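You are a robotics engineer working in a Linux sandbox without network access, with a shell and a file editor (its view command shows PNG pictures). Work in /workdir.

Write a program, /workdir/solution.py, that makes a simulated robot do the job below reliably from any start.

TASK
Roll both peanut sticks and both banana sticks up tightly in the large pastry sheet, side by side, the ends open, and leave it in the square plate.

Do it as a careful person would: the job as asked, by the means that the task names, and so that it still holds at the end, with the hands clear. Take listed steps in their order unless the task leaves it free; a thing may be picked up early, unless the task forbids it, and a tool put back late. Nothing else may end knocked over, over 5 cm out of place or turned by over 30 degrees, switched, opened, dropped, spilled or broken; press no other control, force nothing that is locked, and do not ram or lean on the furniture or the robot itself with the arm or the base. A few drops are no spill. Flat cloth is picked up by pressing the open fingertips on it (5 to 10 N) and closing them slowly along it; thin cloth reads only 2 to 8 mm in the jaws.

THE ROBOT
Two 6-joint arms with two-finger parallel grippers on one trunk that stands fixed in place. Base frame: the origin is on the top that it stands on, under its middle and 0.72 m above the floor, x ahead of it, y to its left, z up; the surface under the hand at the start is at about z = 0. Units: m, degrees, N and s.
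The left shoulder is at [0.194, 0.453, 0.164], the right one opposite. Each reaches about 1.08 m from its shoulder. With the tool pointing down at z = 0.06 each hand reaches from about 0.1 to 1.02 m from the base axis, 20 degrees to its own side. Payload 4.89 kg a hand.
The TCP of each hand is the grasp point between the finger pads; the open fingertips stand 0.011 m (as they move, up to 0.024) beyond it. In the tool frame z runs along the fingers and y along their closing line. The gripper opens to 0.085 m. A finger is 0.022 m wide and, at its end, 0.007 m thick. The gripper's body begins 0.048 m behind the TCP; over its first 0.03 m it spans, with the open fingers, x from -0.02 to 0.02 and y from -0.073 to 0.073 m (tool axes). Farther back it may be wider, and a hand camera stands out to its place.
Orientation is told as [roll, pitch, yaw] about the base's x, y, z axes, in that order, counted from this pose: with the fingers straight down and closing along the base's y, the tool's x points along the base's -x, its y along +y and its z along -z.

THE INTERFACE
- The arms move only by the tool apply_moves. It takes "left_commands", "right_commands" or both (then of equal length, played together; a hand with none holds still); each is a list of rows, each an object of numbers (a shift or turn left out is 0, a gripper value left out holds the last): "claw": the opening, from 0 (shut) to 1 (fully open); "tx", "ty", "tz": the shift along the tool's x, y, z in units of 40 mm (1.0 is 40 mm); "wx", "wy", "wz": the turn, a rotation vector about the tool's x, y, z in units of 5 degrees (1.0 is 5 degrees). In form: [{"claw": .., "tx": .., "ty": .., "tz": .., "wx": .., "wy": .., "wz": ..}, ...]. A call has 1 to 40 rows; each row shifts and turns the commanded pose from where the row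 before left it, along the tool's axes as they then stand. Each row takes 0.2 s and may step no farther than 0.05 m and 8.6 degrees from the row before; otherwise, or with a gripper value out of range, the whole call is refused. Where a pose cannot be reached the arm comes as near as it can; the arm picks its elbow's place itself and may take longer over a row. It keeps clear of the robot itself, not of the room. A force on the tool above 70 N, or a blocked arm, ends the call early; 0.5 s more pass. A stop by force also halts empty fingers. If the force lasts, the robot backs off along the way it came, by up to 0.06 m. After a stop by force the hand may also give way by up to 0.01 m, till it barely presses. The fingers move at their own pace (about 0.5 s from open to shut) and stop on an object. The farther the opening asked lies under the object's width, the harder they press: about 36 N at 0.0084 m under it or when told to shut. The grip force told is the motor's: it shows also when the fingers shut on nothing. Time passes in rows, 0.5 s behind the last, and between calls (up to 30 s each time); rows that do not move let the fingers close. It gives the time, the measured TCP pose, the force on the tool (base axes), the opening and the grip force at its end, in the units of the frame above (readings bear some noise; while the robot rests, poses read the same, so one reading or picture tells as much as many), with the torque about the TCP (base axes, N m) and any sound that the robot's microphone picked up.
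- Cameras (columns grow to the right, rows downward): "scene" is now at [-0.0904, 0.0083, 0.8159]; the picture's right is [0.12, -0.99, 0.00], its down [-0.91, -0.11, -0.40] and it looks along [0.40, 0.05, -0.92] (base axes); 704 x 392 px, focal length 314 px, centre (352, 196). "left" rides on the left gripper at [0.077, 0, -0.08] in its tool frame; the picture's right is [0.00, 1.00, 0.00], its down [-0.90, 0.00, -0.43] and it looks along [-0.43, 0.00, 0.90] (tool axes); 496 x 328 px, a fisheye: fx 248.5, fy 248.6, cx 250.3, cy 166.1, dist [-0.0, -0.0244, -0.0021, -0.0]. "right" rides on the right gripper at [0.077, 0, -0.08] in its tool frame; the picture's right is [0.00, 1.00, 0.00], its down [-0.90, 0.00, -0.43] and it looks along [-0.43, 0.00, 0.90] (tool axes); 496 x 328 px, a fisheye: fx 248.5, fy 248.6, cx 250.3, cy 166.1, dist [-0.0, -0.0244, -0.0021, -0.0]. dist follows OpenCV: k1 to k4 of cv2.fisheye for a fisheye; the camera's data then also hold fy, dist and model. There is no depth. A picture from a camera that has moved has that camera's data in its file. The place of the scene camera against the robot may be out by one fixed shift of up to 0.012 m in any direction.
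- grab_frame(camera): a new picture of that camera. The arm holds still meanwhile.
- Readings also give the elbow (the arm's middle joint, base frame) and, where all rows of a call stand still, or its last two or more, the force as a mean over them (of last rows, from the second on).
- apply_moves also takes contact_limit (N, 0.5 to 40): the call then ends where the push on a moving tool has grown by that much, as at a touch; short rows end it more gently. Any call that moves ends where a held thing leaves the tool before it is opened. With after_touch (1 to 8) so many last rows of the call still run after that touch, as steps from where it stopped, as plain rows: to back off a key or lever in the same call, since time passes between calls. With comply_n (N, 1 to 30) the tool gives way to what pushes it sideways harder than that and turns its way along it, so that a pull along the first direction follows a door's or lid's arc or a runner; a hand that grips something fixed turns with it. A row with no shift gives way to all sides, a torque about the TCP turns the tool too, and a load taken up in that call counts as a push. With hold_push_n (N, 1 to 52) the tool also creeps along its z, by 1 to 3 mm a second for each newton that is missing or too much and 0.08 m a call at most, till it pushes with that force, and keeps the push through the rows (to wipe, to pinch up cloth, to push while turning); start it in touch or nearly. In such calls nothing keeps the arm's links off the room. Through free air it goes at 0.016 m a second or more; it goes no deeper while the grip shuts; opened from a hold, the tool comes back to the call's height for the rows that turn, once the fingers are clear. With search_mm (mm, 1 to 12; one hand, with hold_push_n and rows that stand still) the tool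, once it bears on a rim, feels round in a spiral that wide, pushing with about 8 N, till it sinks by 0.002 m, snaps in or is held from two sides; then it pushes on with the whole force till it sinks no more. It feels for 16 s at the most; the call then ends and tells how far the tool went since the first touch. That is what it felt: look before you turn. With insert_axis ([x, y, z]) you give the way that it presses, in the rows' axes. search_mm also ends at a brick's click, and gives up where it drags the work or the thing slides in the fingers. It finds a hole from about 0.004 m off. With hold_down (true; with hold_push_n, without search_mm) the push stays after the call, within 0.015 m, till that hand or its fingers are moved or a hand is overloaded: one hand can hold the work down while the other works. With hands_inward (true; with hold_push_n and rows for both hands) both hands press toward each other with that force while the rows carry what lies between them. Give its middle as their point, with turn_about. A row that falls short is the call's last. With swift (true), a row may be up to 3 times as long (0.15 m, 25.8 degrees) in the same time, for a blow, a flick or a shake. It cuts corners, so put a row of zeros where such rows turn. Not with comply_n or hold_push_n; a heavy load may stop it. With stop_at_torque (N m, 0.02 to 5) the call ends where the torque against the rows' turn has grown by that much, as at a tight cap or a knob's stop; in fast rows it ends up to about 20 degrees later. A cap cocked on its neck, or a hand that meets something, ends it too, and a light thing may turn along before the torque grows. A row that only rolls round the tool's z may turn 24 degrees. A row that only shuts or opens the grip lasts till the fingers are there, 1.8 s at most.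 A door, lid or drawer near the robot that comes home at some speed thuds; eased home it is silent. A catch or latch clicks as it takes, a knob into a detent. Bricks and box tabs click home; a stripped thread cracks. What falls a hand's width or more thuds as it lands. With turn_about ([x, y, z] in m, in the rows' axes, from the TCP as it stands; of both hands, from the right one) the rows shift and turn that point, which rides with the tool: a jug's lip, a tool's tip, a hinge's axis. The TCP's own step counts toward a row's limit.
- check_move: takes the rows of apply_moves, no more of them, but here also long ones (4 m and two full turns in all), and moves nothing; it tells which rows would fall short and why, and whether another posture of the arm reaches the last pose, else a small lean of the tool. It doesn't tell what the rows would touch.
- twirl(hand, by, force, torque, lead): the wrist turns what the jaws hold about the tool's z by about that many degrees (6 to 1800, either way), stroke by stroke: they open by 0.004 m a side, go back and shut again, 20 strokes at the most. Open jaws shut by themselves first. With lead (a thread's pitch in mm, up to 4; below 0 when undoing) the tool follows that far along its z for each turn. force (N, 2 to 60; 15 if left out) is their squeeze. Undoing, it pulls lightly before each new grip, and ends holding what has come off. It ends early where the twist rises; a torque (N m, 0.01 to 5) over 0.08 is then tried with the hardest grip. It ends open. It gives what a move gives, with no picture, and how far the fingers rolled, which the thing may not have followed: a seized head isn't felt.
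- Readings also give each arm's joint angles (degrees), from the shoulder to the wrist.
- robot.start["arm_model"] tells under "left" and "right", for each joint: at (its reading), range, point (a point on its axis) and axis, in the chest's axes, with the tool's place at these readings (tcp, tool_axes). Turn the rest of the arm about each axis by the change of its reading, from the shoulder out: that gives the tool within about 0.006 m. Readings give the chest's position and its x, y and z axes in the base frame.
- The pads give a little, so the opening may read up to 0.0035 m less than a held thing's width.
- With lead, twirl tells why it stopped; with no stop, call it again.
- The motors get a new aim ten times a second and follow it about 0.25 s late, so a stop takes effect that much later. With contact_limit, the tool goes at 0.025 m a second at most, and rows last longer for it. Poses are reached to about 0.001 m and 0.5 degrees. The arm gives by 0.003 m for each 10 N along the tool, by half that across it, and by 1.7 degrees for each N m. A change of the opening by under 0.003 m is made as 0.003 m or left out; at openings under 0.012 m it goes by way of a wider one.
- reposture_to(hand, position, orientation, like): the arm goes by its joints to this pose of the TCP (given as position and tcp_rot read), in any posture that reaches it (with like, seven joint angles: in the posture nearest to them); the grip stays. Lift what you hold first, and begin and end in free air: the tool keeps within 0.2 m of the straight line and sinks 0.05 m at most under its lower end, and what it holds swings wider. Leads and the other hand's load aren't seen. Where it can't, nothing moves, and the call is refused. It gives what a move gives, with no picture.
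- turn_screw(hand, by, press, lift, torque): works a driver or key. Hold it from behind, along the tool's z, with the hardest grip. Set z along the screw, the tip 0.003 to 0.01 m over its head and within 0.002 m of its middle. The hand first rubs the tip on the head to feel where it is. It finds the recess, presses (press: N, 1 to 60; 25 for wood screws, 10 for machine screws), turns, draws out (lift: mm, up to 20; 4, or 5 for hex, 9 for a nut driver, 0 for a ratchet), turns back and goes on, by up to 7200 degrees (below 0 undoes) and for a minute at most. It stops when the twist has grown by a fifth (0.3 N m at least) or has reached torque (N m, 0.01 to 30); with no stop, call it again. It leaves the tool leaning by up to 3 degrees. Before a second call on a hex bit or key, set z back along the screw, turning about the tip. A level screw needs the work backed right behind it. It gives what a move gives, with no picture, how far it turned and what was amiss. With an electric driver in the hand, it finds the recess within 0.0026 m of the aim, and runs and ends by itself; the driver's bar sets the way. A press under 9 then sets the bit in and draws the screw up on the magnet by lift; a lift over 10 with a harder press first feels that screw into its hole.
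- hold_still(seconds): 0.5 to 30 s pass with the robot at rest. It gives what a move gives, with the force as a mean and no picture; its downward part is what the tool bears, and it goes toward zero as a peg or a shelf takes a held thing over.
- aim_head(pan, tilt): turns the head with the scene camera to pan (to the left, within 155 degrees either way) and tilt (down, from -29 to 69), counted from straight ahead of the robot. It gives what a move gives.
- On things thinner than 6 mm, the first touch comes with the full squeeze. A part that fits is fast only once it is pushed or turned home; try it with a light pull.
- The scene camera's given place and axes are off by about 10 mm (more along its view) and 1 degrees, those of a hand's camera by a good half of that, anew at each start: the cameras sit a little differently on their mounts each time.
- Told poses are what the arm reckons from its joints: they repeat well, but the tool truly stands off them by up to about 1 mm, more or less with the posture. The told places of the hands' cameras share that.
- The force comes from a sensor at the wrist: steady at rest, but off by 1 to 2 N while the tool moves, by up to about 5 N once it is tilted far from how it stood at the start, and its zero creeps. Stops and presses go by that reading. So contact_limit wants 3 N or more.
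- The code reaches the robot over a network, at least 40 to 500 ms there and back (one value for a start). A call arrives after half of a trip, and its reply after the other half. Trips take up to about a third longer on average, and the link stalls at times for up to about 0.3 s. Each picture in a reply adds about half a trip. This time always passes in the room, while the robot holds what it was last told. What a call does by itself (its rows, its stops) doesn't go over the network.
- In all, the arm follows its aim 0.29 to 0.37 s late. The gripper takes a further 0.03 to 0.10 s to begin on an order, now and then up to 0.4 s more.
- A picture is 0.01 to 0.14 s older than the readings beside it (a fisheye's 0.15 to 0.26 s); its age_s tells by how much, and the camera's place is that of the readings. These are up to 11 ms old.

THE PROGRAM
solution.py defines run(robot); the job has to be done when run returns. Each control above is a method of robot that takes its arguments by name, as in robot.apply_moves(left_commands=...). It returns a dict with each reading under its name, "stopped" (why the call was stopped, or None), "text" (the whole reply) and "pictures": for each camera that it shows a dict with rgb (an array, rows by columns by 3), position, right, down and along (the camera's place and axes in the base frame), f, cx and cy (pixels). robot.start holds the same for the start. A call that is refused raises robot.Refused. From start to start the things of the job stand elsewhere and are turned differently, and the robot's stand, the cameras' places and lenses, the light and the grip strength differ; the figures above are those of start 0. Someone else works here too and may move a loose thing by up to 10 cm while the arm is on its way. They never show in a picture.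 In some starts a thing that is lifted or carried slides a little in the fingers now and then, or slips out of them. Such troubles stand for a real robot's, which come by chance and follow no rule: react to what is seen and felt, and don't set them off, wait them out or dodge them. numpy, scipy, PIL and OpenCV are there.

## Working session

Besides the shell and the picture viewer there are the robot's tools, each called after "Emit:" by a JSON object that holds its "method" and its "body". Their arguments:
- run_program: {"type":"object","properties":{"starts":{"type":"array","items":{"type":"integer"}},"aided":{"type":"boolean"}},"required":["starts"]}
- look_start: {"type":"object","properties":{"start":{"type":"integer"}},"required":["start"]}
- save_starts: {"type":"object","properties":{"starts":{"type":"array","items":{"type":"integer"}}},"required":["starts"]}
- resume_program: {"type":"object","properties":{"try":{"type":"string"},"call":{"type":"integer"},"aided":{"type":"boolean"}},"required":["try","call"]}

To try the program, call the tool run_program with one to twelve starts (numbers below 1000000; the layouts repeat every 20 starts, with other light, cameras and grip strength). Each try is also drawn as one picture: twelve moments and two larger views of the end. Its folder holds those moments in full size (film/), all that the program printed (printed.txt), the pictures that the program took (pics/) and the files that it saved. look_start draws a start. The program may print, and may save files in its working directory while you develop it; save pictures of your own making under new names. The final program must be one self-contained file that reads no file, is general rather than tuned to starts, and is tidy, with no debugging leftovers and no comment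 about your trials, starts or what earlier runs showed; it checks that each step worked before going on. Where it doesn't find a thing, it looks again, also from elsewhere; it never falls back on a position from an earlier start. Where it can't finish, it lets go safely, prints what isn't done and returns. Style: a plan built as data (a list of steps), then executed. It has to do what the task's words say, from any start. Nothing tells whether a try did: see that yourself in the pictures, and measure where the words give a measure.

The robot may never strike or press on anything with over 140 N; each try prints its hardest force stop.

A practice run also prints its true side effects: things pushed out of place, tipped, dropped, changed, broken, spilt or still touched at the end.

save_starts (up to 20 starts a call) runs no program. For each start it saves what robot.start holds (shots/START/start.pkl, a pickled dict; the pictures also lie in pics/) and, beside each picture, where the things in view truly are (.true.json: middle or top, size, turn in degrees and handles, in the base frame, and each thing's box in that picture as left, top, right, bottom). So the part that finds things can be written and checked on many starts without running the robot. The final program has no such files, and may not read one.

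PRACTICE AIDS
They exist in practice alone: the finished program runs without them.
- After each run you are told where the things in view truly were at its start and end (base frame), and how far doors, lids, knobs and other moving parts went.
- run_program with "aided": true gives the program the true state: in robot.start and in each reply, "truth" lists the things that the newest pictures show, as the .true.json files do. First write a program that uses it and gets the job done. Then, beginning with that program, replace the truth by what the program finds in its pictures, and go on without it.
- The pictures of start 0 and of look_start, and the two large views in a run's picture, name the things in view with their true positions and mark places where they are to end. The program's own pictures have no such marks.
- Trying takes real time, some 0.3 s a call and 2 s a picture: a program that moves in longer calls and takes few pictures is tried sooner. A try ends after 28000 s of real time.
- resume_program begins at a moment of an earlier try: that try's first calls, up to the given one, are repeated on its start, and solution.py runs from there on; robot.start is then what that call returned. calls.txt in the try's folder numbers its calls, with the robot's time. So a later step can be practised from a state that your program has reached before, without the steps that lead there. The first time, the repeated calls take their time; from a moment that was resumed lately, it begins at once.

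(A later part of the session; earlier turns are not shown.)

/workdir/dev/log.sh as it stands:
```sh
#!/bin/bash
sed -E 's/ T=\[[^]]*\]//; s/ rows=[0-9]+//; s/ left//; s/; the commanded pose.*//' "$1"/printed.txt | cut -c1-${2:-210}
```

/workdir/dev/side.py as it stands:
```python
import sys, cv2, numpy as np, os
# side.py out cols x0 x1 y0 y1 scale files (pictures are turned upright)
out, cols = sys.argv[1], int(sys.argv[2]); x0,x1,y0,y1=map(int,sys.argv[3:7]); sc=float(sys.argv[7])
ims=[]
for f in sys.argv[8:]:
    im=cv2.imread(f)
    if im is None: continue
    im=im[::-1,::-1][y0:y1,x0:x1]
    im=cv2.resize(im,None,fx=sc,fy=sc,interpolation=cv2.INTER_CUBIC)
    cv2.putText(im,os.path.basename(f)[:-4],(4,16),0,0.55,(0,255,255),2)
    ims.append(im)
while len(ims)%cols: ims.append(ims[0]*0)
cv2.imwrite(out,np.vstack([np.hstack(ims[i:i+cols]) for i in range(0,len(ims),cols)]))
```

```bash
cd /workdir; for s in 1 2; do echo == $s; dev/log.sh runs/024_start$s 200 | sed -n '1p;10,50p' | sed -E 's/ real=[0-9.]+//; s/ err=\[[^]]*\]//'; done
```

```text
== 1
layout 1 c [0.267 0.051 0.008] psi 1.4465556865739149 a 54
    sheet [[213, -68, 5], [338, -61, 7], [326, 137, 8], [201, 129, 8]] top 0.009 open 1.0
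     [('p', 243, 344, 12, 0.0, 0), ('p', 243, 303, 12, 0.0, 0), ('b', 243, 262, 12, 0.0, 0), ('b', 243, 221, 12, 0.0, 0)]
th-psi 92.03043238592832 overhang 13.866937673409238
CHECK lean 20 ok
[14] over t=31.7 p=[0.2403 0.3237 0.0857] rot=[0.0, 20.3, -0.1] F=[-0.6, 1.4, 0.4] w=0.0853 gf=0.1 
    sheet [[213, -68, 5], [338, -61, 7], [326, 137, 8], [201, 129, 8]] top 0.009 open 1.0
     [('p', 243, 344, 12, 0.0, 0), ('p', 243, 303, 12, 0.0, 0), ('b', 243, 262, 12, 0.0, 0), ('b', 243, 221, 12, 0.0, 0)]
[16] gather t=36.7 p=[0.2437 0.3236 0.0316] rot=[0.3, 20.0, 0.0] F=[-1.1, 1.7, 0.7] w=0.0325 gf=3.6 
[17] carry t=40.2 p=[0.2719 0.0051 0.0708] rot=[0.8, 20.0, 3.6] F=[-0.3, 0.9, 0.0] w=0.0325 gf=3.2 
[19] place t=44.6 p=[0.2713 0.0063 0.0865] rot=[-0.6, 20.1, 3.7] F=[-1.0, 2.0, 0.6] w=0.038 gf=0.0 
[20]  t=46.3 p=[0.2715 0.005  0.1308] rot=[0.0, -0.3, 3.4] F=[-0.6, 0.9, 0.2] w=0.0853 gf=0.1 
    sheet [[0, 63, 5], [0, -63, 7], [198, -63, 8], [198, 63, 8]] top 0.009 open 1.0
     [('p', 79, 0, 17, 3.0, 0), ('p', 62, 1, 17, 3.0, 0), ('b', 327, 13, 12, 0.0, 0), ('b', 286, 15, 12, 0.0, 0)]
CHECK lean 20 ok
[23] over t=50.0 p=[0.2399 0.2419 0.0838] rot=[0.0, 20.2, -0.2] F=[-1.6, 1.6, 0.3] w=0.0847 gf=0.0 
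    sheet [[213, -68, 5], [338, -61, 7], [326, 137, 8], [201, 129, 8]] top 0.009 open 1.0
     [('p', 271, 14, 17, 3.0, 0), ('p', 271, -3, 17, 3.0, 0), ('b', 243, 261, 12, 0.0, 0), ('b', 243, 220, 12, 0.0, 0)]
[25] gather t=55.2 p=[0.2448 0.2407 0.032 ] rot=[0.0, 20.0, -0.2] F=[-1.6, 1.5, 0.3] w=0.0313 gf=3.3 
[26] carry t=58.4 p=[0.272  0.0052 0.0878] rot=[0.3, 20.0, 3.4] F=[-1.0, 0.9, -0.8] w=0.0313 gf=3.0 
[28] place t=62.5 p=[0.2721 0.0054 0.1035] rot=[-0.2, 20.2, 3.7] F=[-0.9, 1.0, 0.3] w=0.038 gf=0.2 
[29]  t=64.3 p=[0.2717 0.005  0.1311] rot=[-0.3, -0.1, 3.6] F=[0.2, 0.7, 0.5] w=0.0847 gf=0.0 
    sheet [[0, 63, 5], [0, -63, 7], [198, -63, 8], [198, 63, 8]] top 0.009 open 1.0
     [('p', 79, 0, 16, 3.0, 1), ('p', 62, 1, 16, 3.0, 1), ('b', 78, 1, 33, 3.0, 1), ('b', 62, 1, 33, 3.0, 1)]
CHECK obs ok
[32] observer right t=70.8 p=[ 0.1405 -0.0271  0.0493] rot=[0.0, -35.8, 27.9] F=[-0.7, -0.3, -0.8] w=0.0853 gf=0.1 
[33] square t=74.2 p=[0.2705 0.0063 0.0342] rot=[0.0, 0.2, 3.6] F=[0.1, 0.3, 0.2] w=0.0325 gf=1.9 
[34] leave t=76.5 p=[0.2712 0.0054 0.0828] rot=[0.0, 0.2, 3.6] F=[0.4, 0.2, 0.2] w=0.0391 gf=0.0 
[35] to edge t=78.9 p=[ 0.2758 -0.0681  0.0347] rot=[20.3, 0.0, 3.6] F=[-1.2, 0.5, 0.5] w=0.0223 gf=0.0 
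[36] scoop t=82.8 p=[ 0.2759 -0.0669  0.0356] rot=[35.1, -0.2, 3.4] F=[-1.3, -0.1, -0.1] w=0.0012 gf=38.8 
[37] arc t=86.6 p=[0.2706 0.0143 0.0666] rot=[-33.0, 0.0, 3.6] F=[0.7, 1.9, 0.6] w=0.0012 gf=38.2 
[38] open t=89.4 p=[0.2708 0.0129 0.0855] rot=[0.1, -0.2, 3.6] F=[-0.1, 0.7, 0.0] w=0.0409 gf=0.1 
[40]  t=91.5 p=[0.2713 0.0061 0.1391] rot=[0.1, -0.2, 3.5] F=[0.9, 0.4, -0.1] w=0.0853 gf=0.1 
    sheet [[0, 63, 6], [0, -63, 6], [198, -63, 8], [198, 63, 8]] top 0.009 open 1.0
     [('p', 81, -1, 17, 4.0, 0), ('p', 63, 1, 17, 4.0, 0), ('b', 99, 0, 17, 6.0, 90), ('b', 63, 2, 33, 4.0, 0)]
[42] grip t=96.1 p=[0.2716 0.0042 0.0437] rot=[0.4, 0.1, 3.2] F=[-1.4, 6.9, 22.8] w=0.0351 gf=8.2 
[43] lift t=101.0 p=[ 0.2706 -0.0972  0.1922] rot=[-0.1, -0.3, -178.9] F=[-0.7, 1.2, -0.8] w=0.0319 gf=0.1 
[44] lay t=104.5 p=[0.2663 0.0626 0.0357] rot=[0.2, -0.2, -178.8] F=[0.6, 0.7, 0.4] w=0.0319 gf=0.0 
    sheet [[-4, 57, 6], [0, -68, 6], [198, -61, 8], [194, 64, 8]] top 0.009 open 1.0
     [('p', 83, -4, 17, 5.0, 180), ('p', 46, -3, 17, 5.0, 0), ('b', 120, 0, 18, 7.0, 135), ('b', 63, -2, 17, 5.0, 0)]
[46] release t=107.9 p=[0.2683 0.0073 0.1389] rot=[-0.3, -0.2, -178.5] F=[1.0, 1.7, 0.3] w=0.0853 gf=0.0 
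    sheet [[-4, 57, 6], [0, -68, 6], [198, -61, 8], [194, 64, 8]] top 0.009 open 1.0
== 2
layout 2 c [0.248  0.0005 0.008 ] psi 0.0 a 56
    sheet [[192, -119, 3], [317, -113, 7], [307, 84, 8], [182, 78, 8]] top 0.009 open 1.0
     [('p', 244, 286, 12, 3.0, 0), ('p', 246, 245, 12, 3.0, 0), ('b', 248, 204, 12, 3.0, 0), ('b', 251, 163, 12, 3.0, 0)]
th-psi 92.90592099965335 overhang 14.810879755792993
CHECK lean 20 ok
[14] over t=26.2 p=[0.2406 0.2651 0.0839] rot=[-0.3, 19.8, 3.1] F=[0.5, -0.3, -0.2] w=0.0851 gf=0.0 
    sheet [[192, -119, 3], [317, -113, 7], [307, 84, 8], [182, 78, 8]] top 0.009 open 1.0
     [('p', 244, 286, 12, 3.0, 0), ('p', 246, 245, 12, 3.0, 0), ('b', 248, 204, 12, 3.0, 0), ('b', 251, 163, 12, 3.0, 0)]
[16] gather t=30.8 p=[0.2459 0.2653 0.0321] rot=[0.0, 20.2, 3.1] F=[0.8, -0.5, 0.2] w=0.0323 gf=2.8 
[17] carry t=34.3 p=[ 0.2517 -0.044   0.073 ] rot=[0.1, 20.0, 3.2] F=[0.8, -0.3, -0.5] w=0.0323 gf=2.9 
[19] place t=38.2 p=[ 0.2511 -0.0436  0.0875] rot=[0.0, 20.0, 3.2] F=[0.7, -0.5, -0.5] w=0.0384 gf=0.1 
[20]  t=39.7 p=[ 0.2504 -0.0443  0.1304] rot=[0.0, 0.2, 3.1] F=[-0.1, 0.1, -0.1] w=0.0851 gf=0.2 
    sheet [[0, 63, 3], [0, -63, 7], [197, -63, 8], [197, 63, 8]] top 0.009 open 1.0
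     [('p', 80, 0, 17, 3.0, 0), ('p', 63, 0, 17, 3.0, 0), ('b', 320, -10, 12, 3.0, 0), ('b', 279, -11, 12, 3.0, 0)]
CHECK lean 20 ok
[23] over t=43.0 p=[0.2446 0.1835 0.0836] rot=[-0.2, 19.7, 3.2] F=[1.2, -0.7, -0.1] w=0.0851 gf=0.2 
    sheet [[192, -119, 3], [317, -113, 7], [307, 84, 8], [182, 78, 8]] top 0.009 open 1.0
     [('p', 250, -36, 17, 3.0, 0), ('p', 251, -53, 17, 3.0, 0), ('b', 248, 204, 12, 3.0, 0), ('b', 251, 163, 12, 3.0, 0)]
[25] gather t=47.6 p=[0.2502 0.1839 0.0319] rot=[0.3, 20.3, 2.7] F=[0.9, -0.3, -0.2] w=0.0317 gf=2.7 
[26] carry t=50.5 p=[ 0.2518 -0.0442  0.0877] rot=[0.5, 20.3, 2.7] F=[0.8, -0.4, -0.3] w=0.0317 gf=2.3 
[28] place t=54.4 p=[ 0.2514 -0.0438  0.1026] rot=[-0.4, 20.2, 3.0] F=[1.1, -0.3, -0.3] w=0.0384 gf=0.1 
[29]  t=56.0 p=[ 0.251  -0.0439  0.1297] rot=[-0.2, -0.2, 3.0] F=[-0.2, -0.4, -0.5] w=0.0851 gf=0.0 
    sheet [[0, 63, 3], [0, -63, 7], [197, -63, 8], [197, 63, 8]] top 0.009 open 1.0
     [('p', 80, 0, 16, 3.0, 1), ('p', 63, 0, 16, 3.0, 1), ('b', 80, 1, 33, 3.0, 1), ('b', 64, 1, 33, 3.0, 1)]
CHECK obs ok
[32] observer right t=61.6 p=[ 0.1202 -0.0772  0.0496] rot=[0.1, -36.0, 28.0] F=[-2.1, 0.5, -1.7] w=0.0851 gf=0.0 
[33] square t=65.0 p=[ 0.2508 -0.0439  0.0348] rot=[-0.1, 0.0, 3.0] F=[0.3, -0.4, 0.2] w=0.0326 gf=2.2 
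[34] leave t=67.2 p=[ 0.2507 -0.0437  0.0829] rot=[-0.2, -0.1, 3.0] F=[-0.3, -0.6, 0.1] w=0.0397 gf=0.0 
[35] to edge t=69.3 p=[ 0.2552 -0.1187  0.0346] rot=[19.7, 0.0, 3.0] F=[1.1, -0.5, 0.4] w=0.0224 gf=0.1 
[36] scoop t=73.0 p=[ 0.2551 -0.118   0.0353] rot=[34.9, 0.2, 3.0] F=[1.8, 0.5, 0.1] w=0.0016 gf=21.1 
[37] arc t=76.6 p=[ 0.2497 -0.0331  0.0673] rot=[-33.3, -0.3, 3.3] F=[-2.6, 0.0, 1.0] w=0.0016 gf=20.2 
[38] open t=79.0 p=[ 0.2494 -0.0344  0.0853] rot=[0.0, -0.1, 3.2] F=[0.0, -0.4, -0.2] w=0.04 gf=0.0 
[40]  t=81.4 p=[ 0.2508 -0.044   0.1395] rot=[-0.1, -0.1, 2.7] F=[0.2, -0.5, 0.0] w=0.0851 gf=0.1 
    sheet [[0, 61, 0], [2, -61, 1], [196, -63, 8], [196, 63, 8]] top 0.013 open 1.0
     [('p', 81, -1, 17, 3.0, 0), ('p', 64, 0, 17, 3.0, 0), ('b', 81, -1, 33, 3.0, 0), ('b', 64, 0, 33, 3.0, 0)]
[42] grip t=84.8 p=[ 0.251  -0.0449  0.0347] rot=[-0.1, -0.4, 2.6] F=[0.3, -0.3, -0.2] w=0.0326 gf=0.7 
[43] lift t=89.5 p=[ 0.2487 -0.1477  0.1906] rot=[-0.1, -0.1, -179.8] F=[0.2, -0.4, -0.5] w=0.0326 gf=0.9 
[44] lay t=93.5 p=[0.2493 0.0078 0.0457] rot=[1.7, -0.3, -180.0] F=[-1.8, -6.0, 23.4] w=0.0352 gf=6.0 
    sheet [[-5, 53, 0], [3, -68, 1], [196, -59, 8], [190, 66, 8]] top 0.012 open 1.0
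     [('p', 132, -21, 18, 7.0, 45), ('p', 106, -1, 16, 3.0, 175), ('b', 114, 4, 32, 178.0, 6), ('b', 130, 3, 35, 178.0, 1)]
[46] release t=96.7 p=[ 0.2481 -0.0434  0.1402] rot=[-0.1, -0.2, -179.9] F=[-0.1, -0.1, 0.3] w=0.0851 gf=0.1 
    sheet [[-5, 53, 0], [3, -68, 1], [196, -59, 8], [190, 66, 8]] top 0.012 open 1.0
```

```bash
cd /workdir; mkdir -p view; ls runs/024_start*/s*.png | grep -v solution | tr '\n' ' '; python3 dev/side.py view/s.png 5 120 380 60 260 1.3 $(for s in 0 1 2 8; do for n in stack1 foldA lay foldB end; do f=runs/024_start$s/v_$n.png; [ -f $f ] && echo $f || echo runs/024_start$s/v_cal0.png; done; done)
```

```text
runs/024_start1/s12.png runs/024_start1/s21.png runs/024_start1/s22.png runs/024_start1/s32.png runs/024_start11/s12.png runs/024_start11/s21.png runs/024_start11/s22.png runs/024_start11/s32.png runs/024_start11/s50.png runs/024_start2/s12.png runs/024_start2/s21.png runs/024_start2/s22.png runs/024_start2/s32.png runs/024_start2/s50.png runs/024_start5/s12.png runs/024_start5/s21.png runs/024_start5/s22.png runs/024_start5/s32.png runs/024_start5/s50.png runs/024_start6/s12.png runs/024_start6/s21.png runs/024_start6/s22.png runs/024_start6/s32.png runs/024_start6/s50.png runs/024_start8/s12.png runs/024_start8/s21.png runs/024_start8/s22.png runs/024_start8/s32.png runs/024_start8/s50.png runs/024_start9/s12.png runs/024_start9/s21.png runs/024_start9/s22.png runs/024_start9/s32.png runs/024_start9/s50.png 
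```

View /workdir/view/s.png

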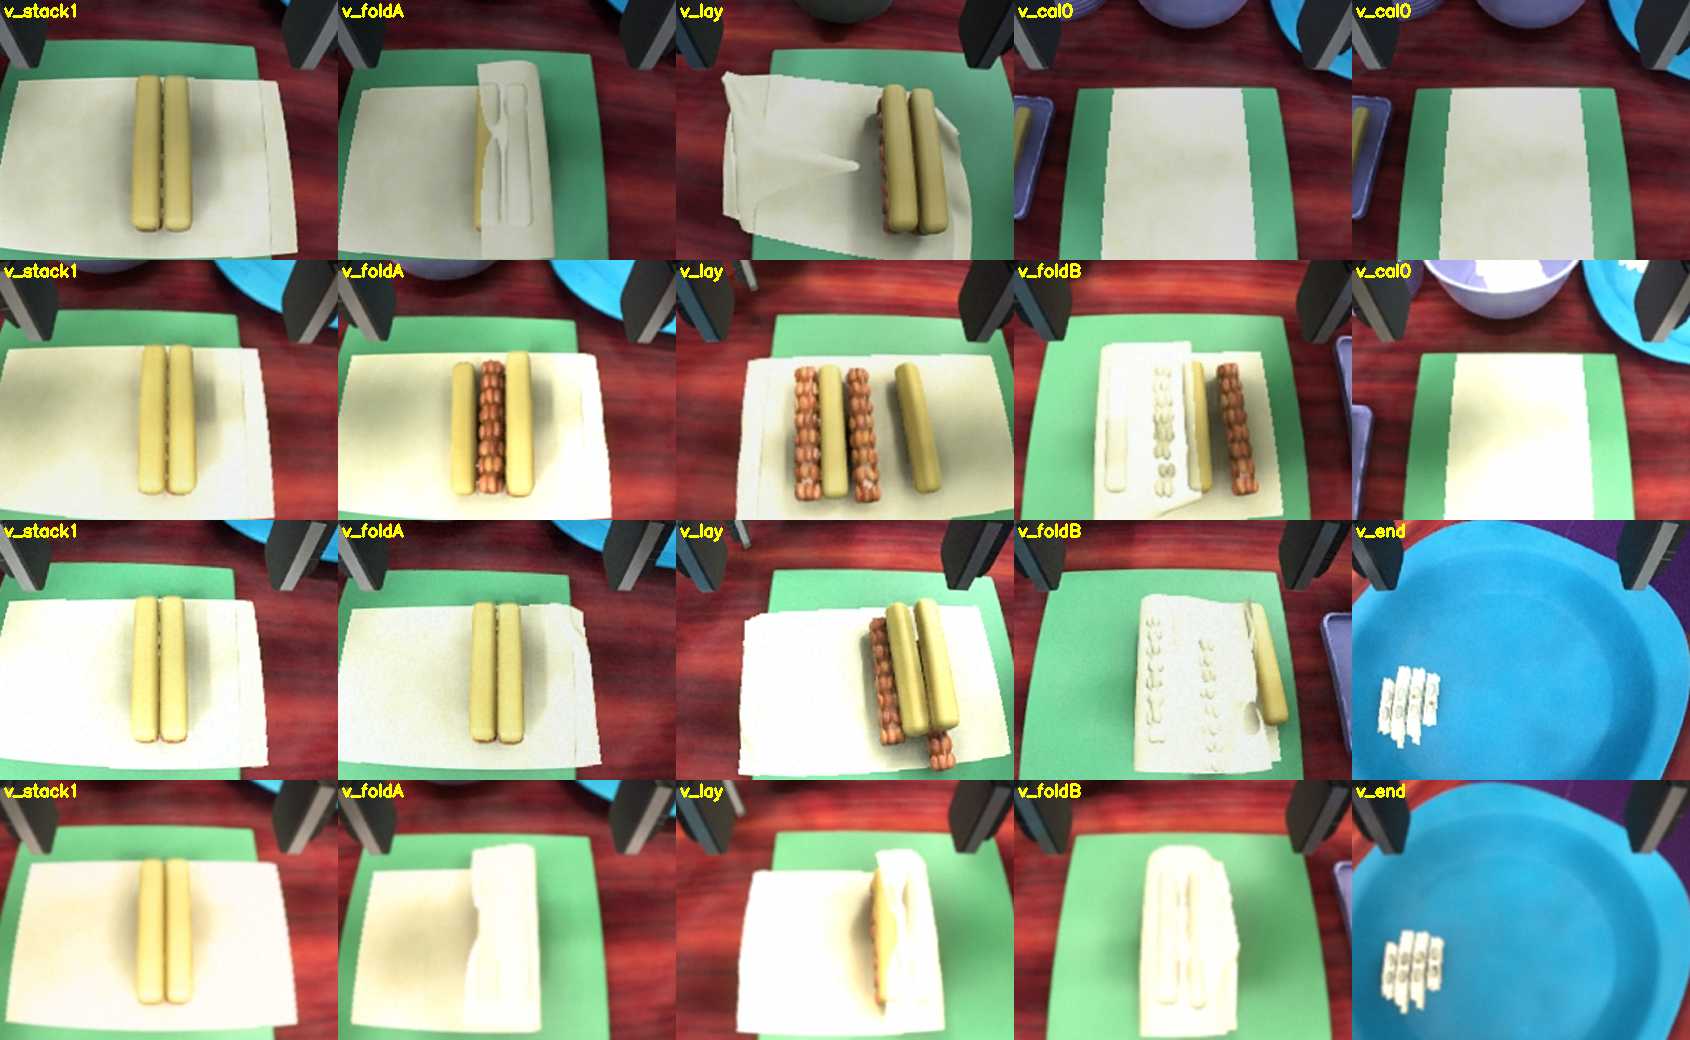

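```bash
cd /workdir; python3 dev/side.py view/s2.png 5 130 370 90 230 1.5 $(for s in 6 9 11 5 8; do for n in 12 21 22 32 50; do echo runs/024_start$s/s$n.png; done; done)
```

```text
(no output)
```

View /workdir/view/s2.png

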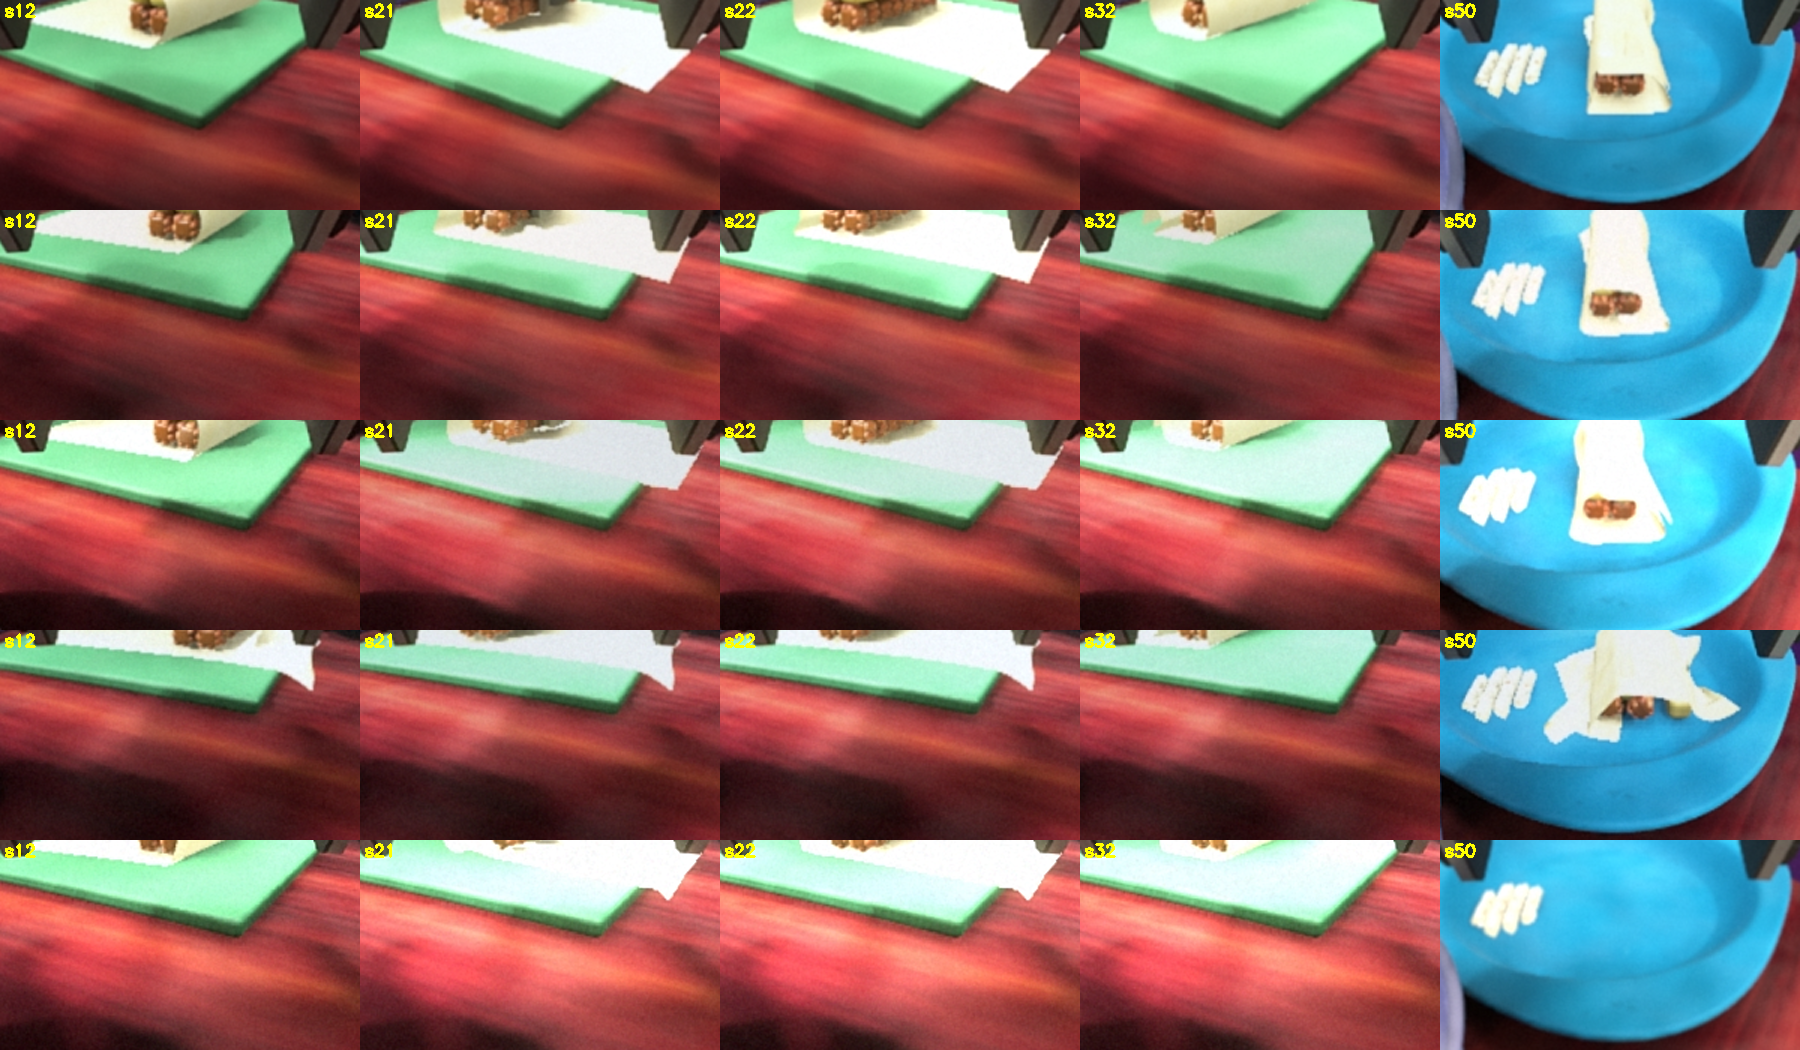

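```bash
cd /workdir; python3 dev/side.py view/s2.png 5 140 340 20 130 1.8 $(for s in 6 9 11 5 8; do for n in 12 21 22 32; do echo runs/024_start$s/s$n.png; done; echo runs/024_start$s/v_foldB.png; done); for s in 0 8; do echo == $s; dev/log.sh runs/024_start$s 200 | tail -22 | sed -E 's/ real=[0-9.]+//; s/ err=\[[^]]*\]//'; done
```

```text
== 0
CHECK obs right hand would fall short: row 3 (row 3: the arm would meet the robot's body; short by 0.075 m and 0.0 degrees; no clear posture reaches the last pose from here; it does with the tool turn
[36] square t=53.0 p=[0.1867 0.0324 0.0347] rot=[-0.1, 0.4, 9.6] F=[-0.2, -0.3, -1.4] w=0.0325 gf=2.2 
[37] leave t=55.1 p=[0.1864 0.0326 0.0825] rot=[-0.1, 0.4, 9.6] F=[0.0, -0.1, -0.6] w=0.0392 gf=0.0 
[38] to edge t=57.2 p=[ 0.2018 -0.0557  0.0343] rot=[20.1, 0.3, 9.6] F=[-0.7, 0.7, 0.4] w=0.0224 gf=0.0 
[39] scoop t=60.7 p=[ 0.2009 -0.0533  0.0363] rot=[34.9, -0.2, 9.6] F=[-0.7, 1.6, 1.2] w=0.001 gf=35.9 
[40] arc t=64.0 p=[0.1833 0.0553 0.0741] rot=[-31.9, 0.1, 9.2] F=[-0.8, -1.6, -1.5] w=0.001 gf=35.6 
[41] open t=66.3 p=[0.1835 0.0562 0.0846] rot=[0.5, 0.2, 9.6] F=[-0.2, -0.4, -0.1] w=0.0399 gf=0.0 
[42]  t=67.4 p=[0.1859 0.0329 0.1395] rot=[0.2, -0.2, 9.1] F=[-0.3, 0.0, -0.7] w=0.0847 gf=0.0 
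    sheet [[98, 63, 41], [103, -59, 40], [197, -62, 8], [198, 62, 8]] top 0.046 open 0.72
     [('p', 94, 0, 17, 9.0, 0), ('p', 78, 0, 17, 9.0, 0), ('b', 94, 0, 33, 9.0, 0), ('b', 78, 1, 33, 9.0, 0)]
[44] grip t=70.3 p=[0.1871 0.032  0.035 ] rot=[-0.1, 0.0, 9.5] F=[-0.2, 0.2, -0.7] w=0.0336 gf=5.2 
[45] lift t=75.0 p=[ 0.1998 -0.0848  0.1757] rot=[-0.1, 0.0, -172.9] F=[-0.1, -0.1, -1.2] w=0.0333 gf=5.6 
[46] lay t=78.1 p=[0.1822 0.0584 0.0354] rot=[0.1, 0.0, -172.9] F=[-0.3, -0.7, -1.0] w=0.0333 gf=5.2 
[47] release t=80.8 p=[0.1867 0.0189 0.1401] rot=[0.2, -0.1, -172.8] F=[-0.1, 0.2, -0.2] w=0.0851 gf=0.0 
    sheet [[152, -70, 15], [157, 23, 8], [-22, 81, 6], [-3, -37, 15]] top 0.039 open 0.83
     [('p', 105, -1, 17, -173.0, 0), ('p', 122, -3, 17, -173.0, 0), ('b', 106, -1, 33, -173.0, 0), ('b', 124, -3, 33, -173.0, 0)]
tail end -12.740592409761529
[49] to edge t=83.0 p=[ 0.197  -0.0668  0.0354] rot=[-19.8, 0.0, -172.8] F=[-0.5, 0.8, 0.7] w=0.0217 gf=0.0 
[50] scoop t=86.5 p=[ 0.1963 -0.0639  0.0371] rot=[-35.1, -0.4, -173.3] F=[-0.7, 1.9, 1.0] w=0.0 gf=28.6 
SHORT: ["left hand out of reach, approached as far as the arm can: row 13 (row 13: the arm would meet the robot's body; short by 0.003 m and 1.0 degrees)"]
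[51] arc t=89.8 p=[0.175  0.1143 0.0746] rot=[21.5, 0.3, -173.0] F=[-0.3, -0.7, -0.9] w=0.0 gf=28.5 
HALT arc
== 8
[46] release t=93.9 p=[0.2426 0.0199 0.141 ] rot=[0.0, 0.2, 176.5] F=[0.1, -0.2, -0.6] w=0.0852 gf=0.0 
    sheet [[95, -65, 40], [95, 56, 39], [0, 60, 5], [-2, -64, 3]] top 0.047 open 0.7
     [('p', 100, -1, 17, 177.0, 0), ('p', 117, -2, 17, 177.0, 0), ('b', 100, -2, 33, 177.0, 0), ('b', 117, -5, 34, 177.0, 45)]
tail end -1.0760441229787978
[49] to edge t=96.7 p=[ 0.2382 -0.0548  0.0343] rot=[-19.8, -0.1, 176.6] F=[0.3, 0.2, -0.3] w=0.0225 gf=0.1 
[50] scoop t=100.4 p=[ 0.2383 -0.0535  0.0362] rot=[-34.9, -0.1, 176.7] F=[0.4, 0.7, -0.9] w=0.0012 gf=43.6 
[51] arc t=103.8 p=[0.2481 0.1005 0.0672] rot=[31.0, 0.1, 176.5] F=[-0.6, -1.4, 1.6] w=0.0012 gf=43.6 
[52] open t=106.3 p=[0.2481 0.1003 0.0848] rot=[0.1, -0.2, 176.6] F=[0.4, 0.1, -0.3] w=0.0408 gf=0.0 
[54]  t=108.5 p=[0.2449 0.056  0.1404] rot=[0.1, -0.3, 176.6] F=[0.3, -0.1, -0.6] w=0.0852 gf=0.1 
    sheet [[95, -65, 40], [96, 57, 40], [138, 56, 27], [140, -62, 28]] top 0.048 open 0.31
     [('p', 100, -1, 17, 177.0, 0), ('p', 116, -2, 17, 177.0, 0), ('b', 100, -2, 33, 177.0, 0), ('b', 117, -5, 34, 177.0, 45)]
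[56] away right t=113.8 p=[ 0.3996 -0.5512  0.3202] rot=[0.1, 0.2, 0.3] F=[-0.1, -0.2, 0.2] w=0.0852 gf=0.0 
[57] grip t=117.8 p=[0.2452 0.0563 0.0358] rot=[0.0, -0.4, 176.6] F=[0.1, -0.2, 0.1] w=0.0324 gf=1.3 
[58] carry t=122.2 p=[ 0.4695 -0.158   0.1233] rot=[-0.3, 0.1, -57.0] F=[-0.5, 0.0, 0.2] w=0.0324 gf=0.0 
[60] down t=124.4 p=[ 0.4696 -0.158   0.0308] rot=[-0.3, -0.1, -57.0] F=[-0.2, -0.3, 0.6] w=0.0324 gf=0.1 
[61] release t=127.0 p=[ 0.47   -0.1581  0.1499] rot=[-0.2, -0.2, -57.0] F=[0.4, -0.4, -0.6] w=0.0852 gf=0.2 
    sheet [[53, -272, 28], [83, -386, 24], [185, -258, 13], [92, -180, 15]] top 0.043 open 0.77
     [('p', 79, -293, 17, 169.0, 0), ('p', 105, -263, 17, 171.0, 0), ('b', 70, -306, 25, 169.0, 45), ('b', 55, -312, 17, 170.0, 89)]
CHECK obs ok
[64] observer t=129.1 p=[ 0.3988 -0.0483  0.1099] rot=[-0.1, -25.0, -57.0] F=[0.1, -0.2, 0.8] w=0.0852 gf=0.1 
    sheet [[53, -272, 28], [83, -386, 24], [185, -258, 13], [92, -180, 15]] top 0.043 open 0.77
     [('p', 79, -293, 17, 169.0, 0), ('p', 105, -263, 17, 171.0, 0), ('b', 70, -306, 25, 169.0, 45), ('b', 55, -312, 17, 170.0, 89)]
```

View /workdir/view/s2.png

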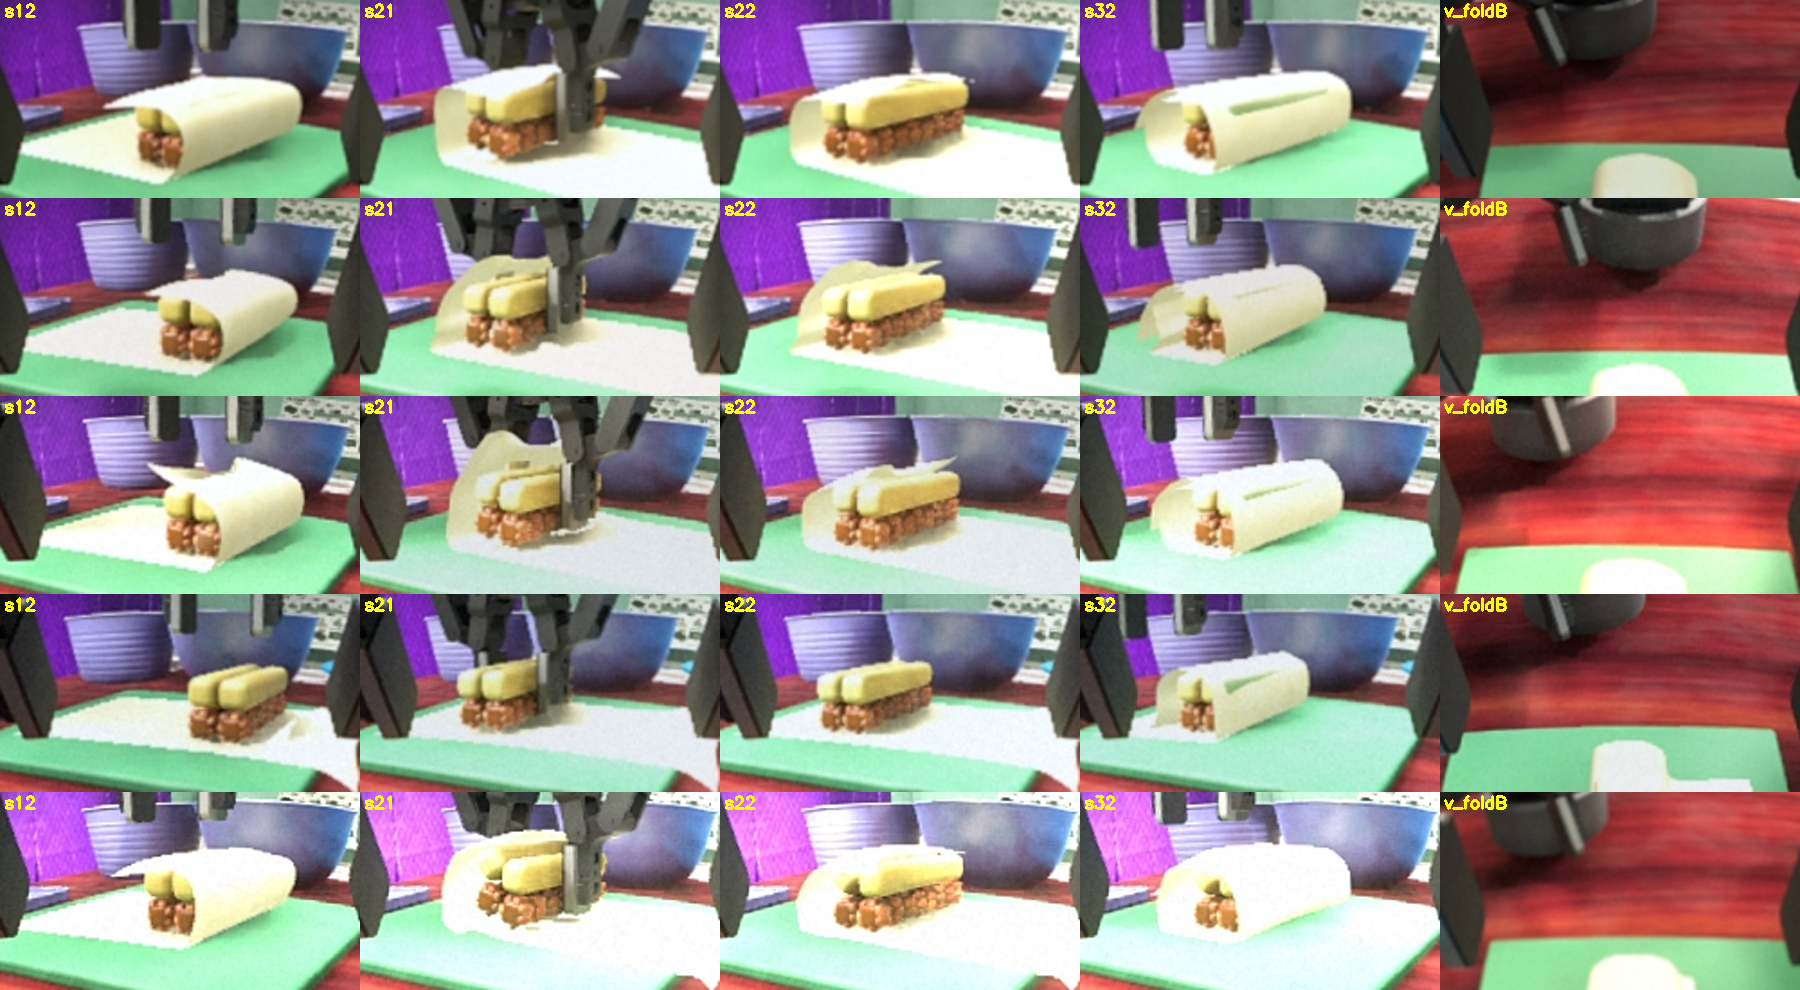

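```bash
cd /workdir; python3 dev/side.py view/s2.png 3 180 320 50 180 4 $(for s in 6 9 11; do echo runs/024_start$s/s50.png; done; for s in 6 9 11; do echo runs/024_start$s/v_end.png; done); for s in 6 9 11; do echo == $s; dev/log.sh runs/024_start$s 200 | grep -A1 "sheet" | grep -v '^--' | tail -10 | grep -v '^\[' | cut -c1-120; done
```

```text
== 6
    sheet [[92, -65, 42], [88, 56, 42], [-3, 63, 7], [-5, -62, 6]] top 0.051 open 0.69
     [('p', 99, 0, 20, 172.0, 7), ('p', 115, -1, 22, 172.0, 7), ('b', 99, 0, 36, 172.0, 4), ('b', 115, -1, 39, 172.0, 4)
    sheet [[92, -65, 39], [91, 57, 41], [-3, 63, 7], [-5, -62, 7]] top 0.046 open 0.7
     [('p', 99, 0, 17, 171.0, 0), ('p', 117, -1, 17, 172.0, 0), ('b', 98, 0, 33, 171.0, 0), ('b', 117, -1, 33, 172.0, 0)
    sheet [[94, -64, 39], [95, 57, 40], [141, 62, 26], [137, -61, 20]] top 0.046 open 0.3
     [('p', 99, 0, 17, 171.0, 0), ('p', 116, -1, 17, 171.0, 0), ('b', 98, 0, 33, 171.0, 0), ('b', 116, -1, 33, 171.0, 0)
    sheet [[-11, -64, 36], [-18, 57, 35], [27, 64, 27], [31, -59, 20]] top 0.041 open 0.28
     [('p', -7, 0, 13, -57.0, 0), ('p', 9, -1, 13, -57.0, 0), ('b', -8, -1, 29, -57.0, 0), ('b', 9, -1, 29, -57.0, 0)]
    sheet [[-11, -64, 36], [-18, 57, 35], [27, 64, 27], [31, -59, 20]] top 0.041 open 0.28
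     [('p', -7, 0, 13, -57.0, 0), ('p', 9, -1, 13, -57.0, 0), ('b', -8, -1, 29, -57.0, 0), ('b', 9, -1, 29, -57.0, 0)]
== 9
    sheet [[111, -66, 51], [110, 56, 56], [-3, 62, 8], [-4, -62, 3]] top 0.057 open 0.73
     [('p', 105, -1, 18, -179.0, 1), ('p', 121, -2, 18, -179.0, 1), ('b', 105, -1, 34, -179.0, 1), ('b', 121, -3, 35, -1
    sheet [[109, -65, 49], [111, 57, 54], [-3, 62, 7], [-4, -62, 3]] top 0.055 open 0.73
     [('p', 105, -1, 17, -179.0, 0), ('p', 121, -2, 17, -179.0, 0), ('b', 105, -1, 33, -179.0, 0), ('b', 122, -2, 33, -1
    sheet [[108, -64, 44], [112, 59, 44], [144, 62, 16], [144, -61, 11]] top 0.046 open 0.29
     [('p', 105, -1, 17, -179.0, 0), ('p', 121, -2, 17, -179.0, 0), ('b', 105, -1, 33, -179.0, 0), ('b', 122, -2, 33, -1
    sheet [[-7, -64, 39], [-7, 59, 35], [26, 64, 16], [31, -59, 11]] top 0.041 open 0.27
     [('p', -9, -2, 13, -57.0, 0), ('p', 7, 0, 13, -57.0, 0), ('b', -9, -2, 29, -57.0, 0), ('b', 8, -1, 29, -57.0, 0)]
    sheet [[-7, -64, 39], [-7, 59, 35], [26, 64, 16], [31, -59, 11]] top 0.041 open 0.27
     [('p', -9, -2, 13, -57.0, 0), ('p', 7, 0, 13, -57.0, 0), ('b', -9, -2, 29, -57.0, 0), ('b', 8, -1, 29, -57.0, 0)]
== 11
    sheet [[119, -66, 67], [109, 54, 67], [-3, 61, 9], [-4, -64, 5]] top 0.068 open 0.7
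     [('p', 104, 1, 20, 178.0, 16), ('p', 119, -1, 25, 178.0, 16), ('b', 104, 0, 37, 178.0, 9), ('b', 119, -2, 42, 178.0
    sheet [[106, -65, 52], [101, 55, 46], [-3, 61, 9], [-5, -64, 5]] top 0.052 open 0.73
     [('p', 104, 2, 17, 178.0, 0), ('p', 120, 0, 17, 178.0, 0), ('b', 104, 2, 33, 178.0, 0), ('b', 122, -2, 33, 178.0, 0
    sheet [[105, -65, 46], [103, 56, 40], [145, 59, 18], [143, -65, 18]] top 0.047 open 0.3
     [('p', 103, 2, 17, 178.0, 0), ('p', 120, 0, 17, 177.0, 0), ('b', 103, 2, 33, 178.0, 0), ('b', 121, -2, 33, 177.0, 0
    sheet [[-5, -64, 41], [-15, 57, 36], [25, 63, 18], [36, -61, 17]] top 0.043 open 0.27
     [('p', -9, 3, 13, -56.0, 0), ('p', 8, 3, 13, -56.0, 0), ('b', -8, 0, 29, -56.0, 0), ('b', 9, -1, 29, -56.0, 0)]
    sheet [[-5, -64, 41], [-15, 57, 36], [25, 63, 18], [36, -61, 17]] top 0.043 open 0.27
     [('p', -9, 3, 13, -56.0, 0), ('p', 8, 3, 13, -56.0, 0), ('b', -8, 0, 29, -56.0, 0), ('b', 9, -1, 29, -56.0, 0)]
```

View /workdir/view/s2.png

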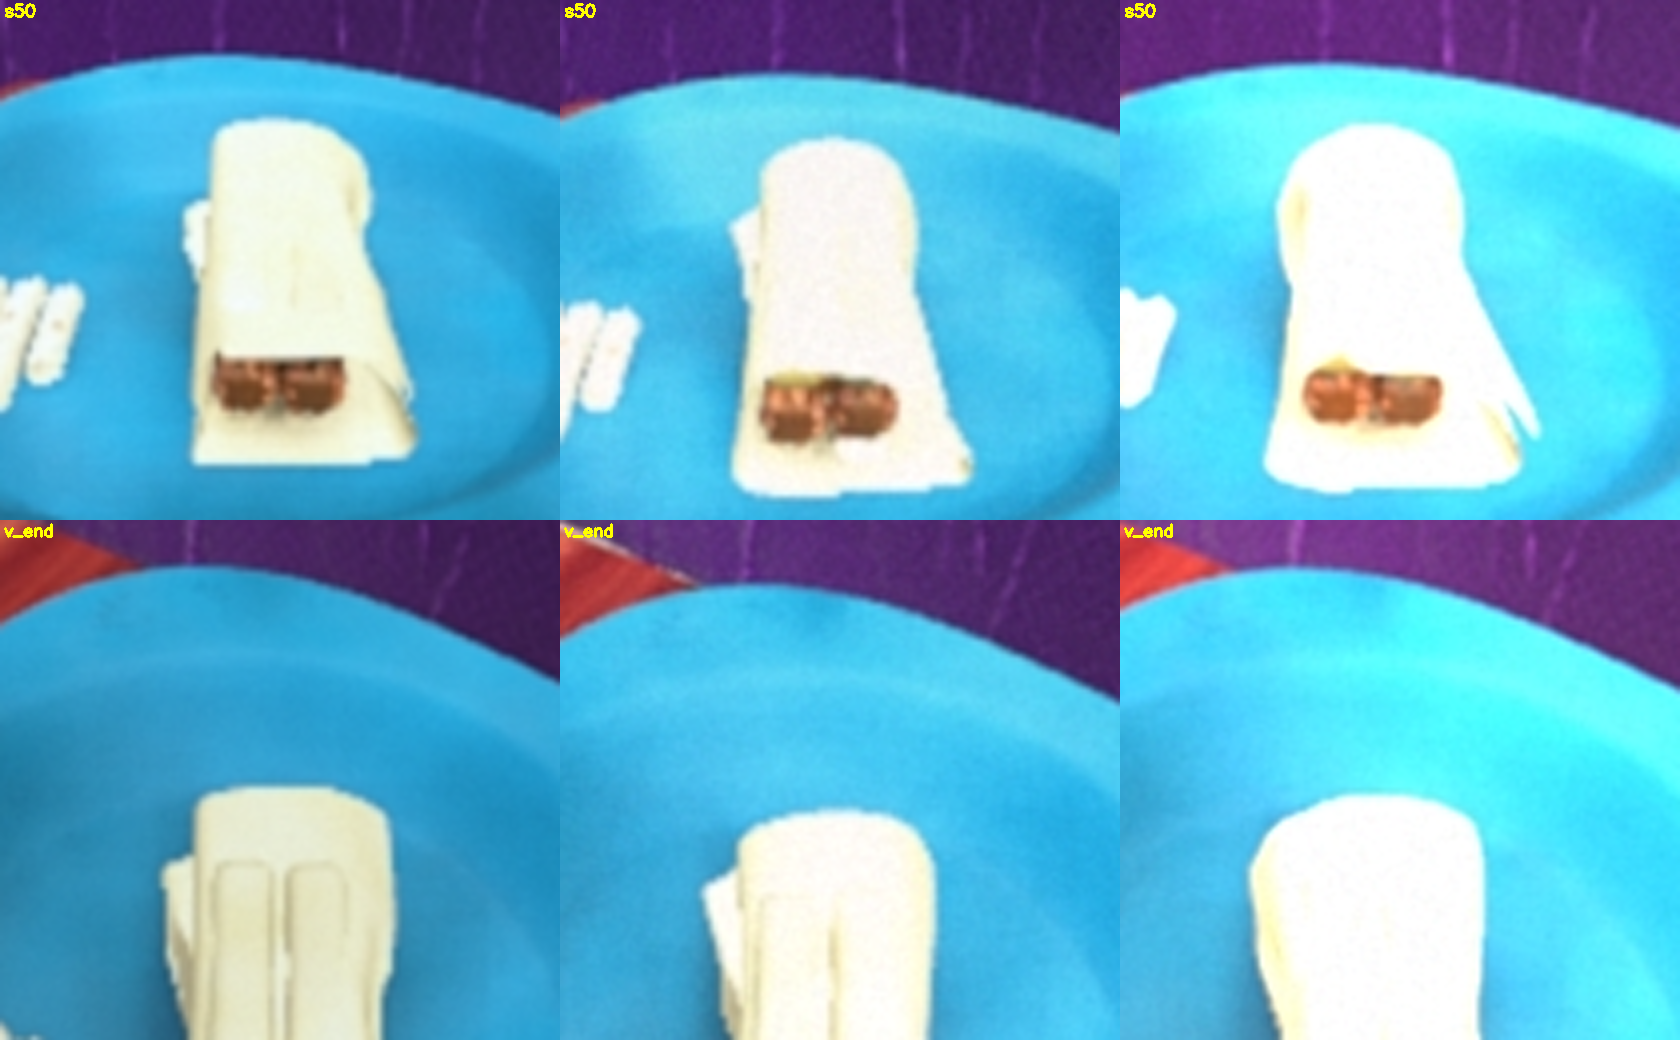

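```bash
cd /workdir; ls dev; for d in runs/0*; do echo -n "$(basename $d):$(grep -c . $d/printed.txt) "; done; echo; grep -l -i "drag" runs/*/printed.txt
```

```text
e1.py
e10.py
e11.py
e12.py
e13.py
e14.py
e15.py
e16.py
e17.py
e18.py
e19.py
e2.py
e20.py
e3.py
e4.py
e5.py
e6.py
e7.py
e8.py
e9.py
g1.py
g2.py
lib.py
log.sh
mk.sh
sheet.py
side.py
stk.py
v.sh
002_start1:88 003_start3:79 004_start3:56 005_start3:78 006_start3:19 007_start3:24 008_start3:29 009_start3:19 010_start3:26 011_start3:27 012_start3:12 013_start3:15 014_start3:24 015_start3:17 016_start3:14 017_start3:17 018_start3:21 019_start3:19 020_start3:27 021_start3:22 022_start3:22 023_start0:76 023_start1:51 023_start3:93 024_start0:58 024_start1:62 024_start10:40 024_start11:70 024_start13:41 024_start15:40 024_start2:70 024_start4:43 024_start5:70 024_start6:70 024_start8:70 024_start9:70 
runs/008_start3/printed.txt
runs/010_start3/printed.txt
```

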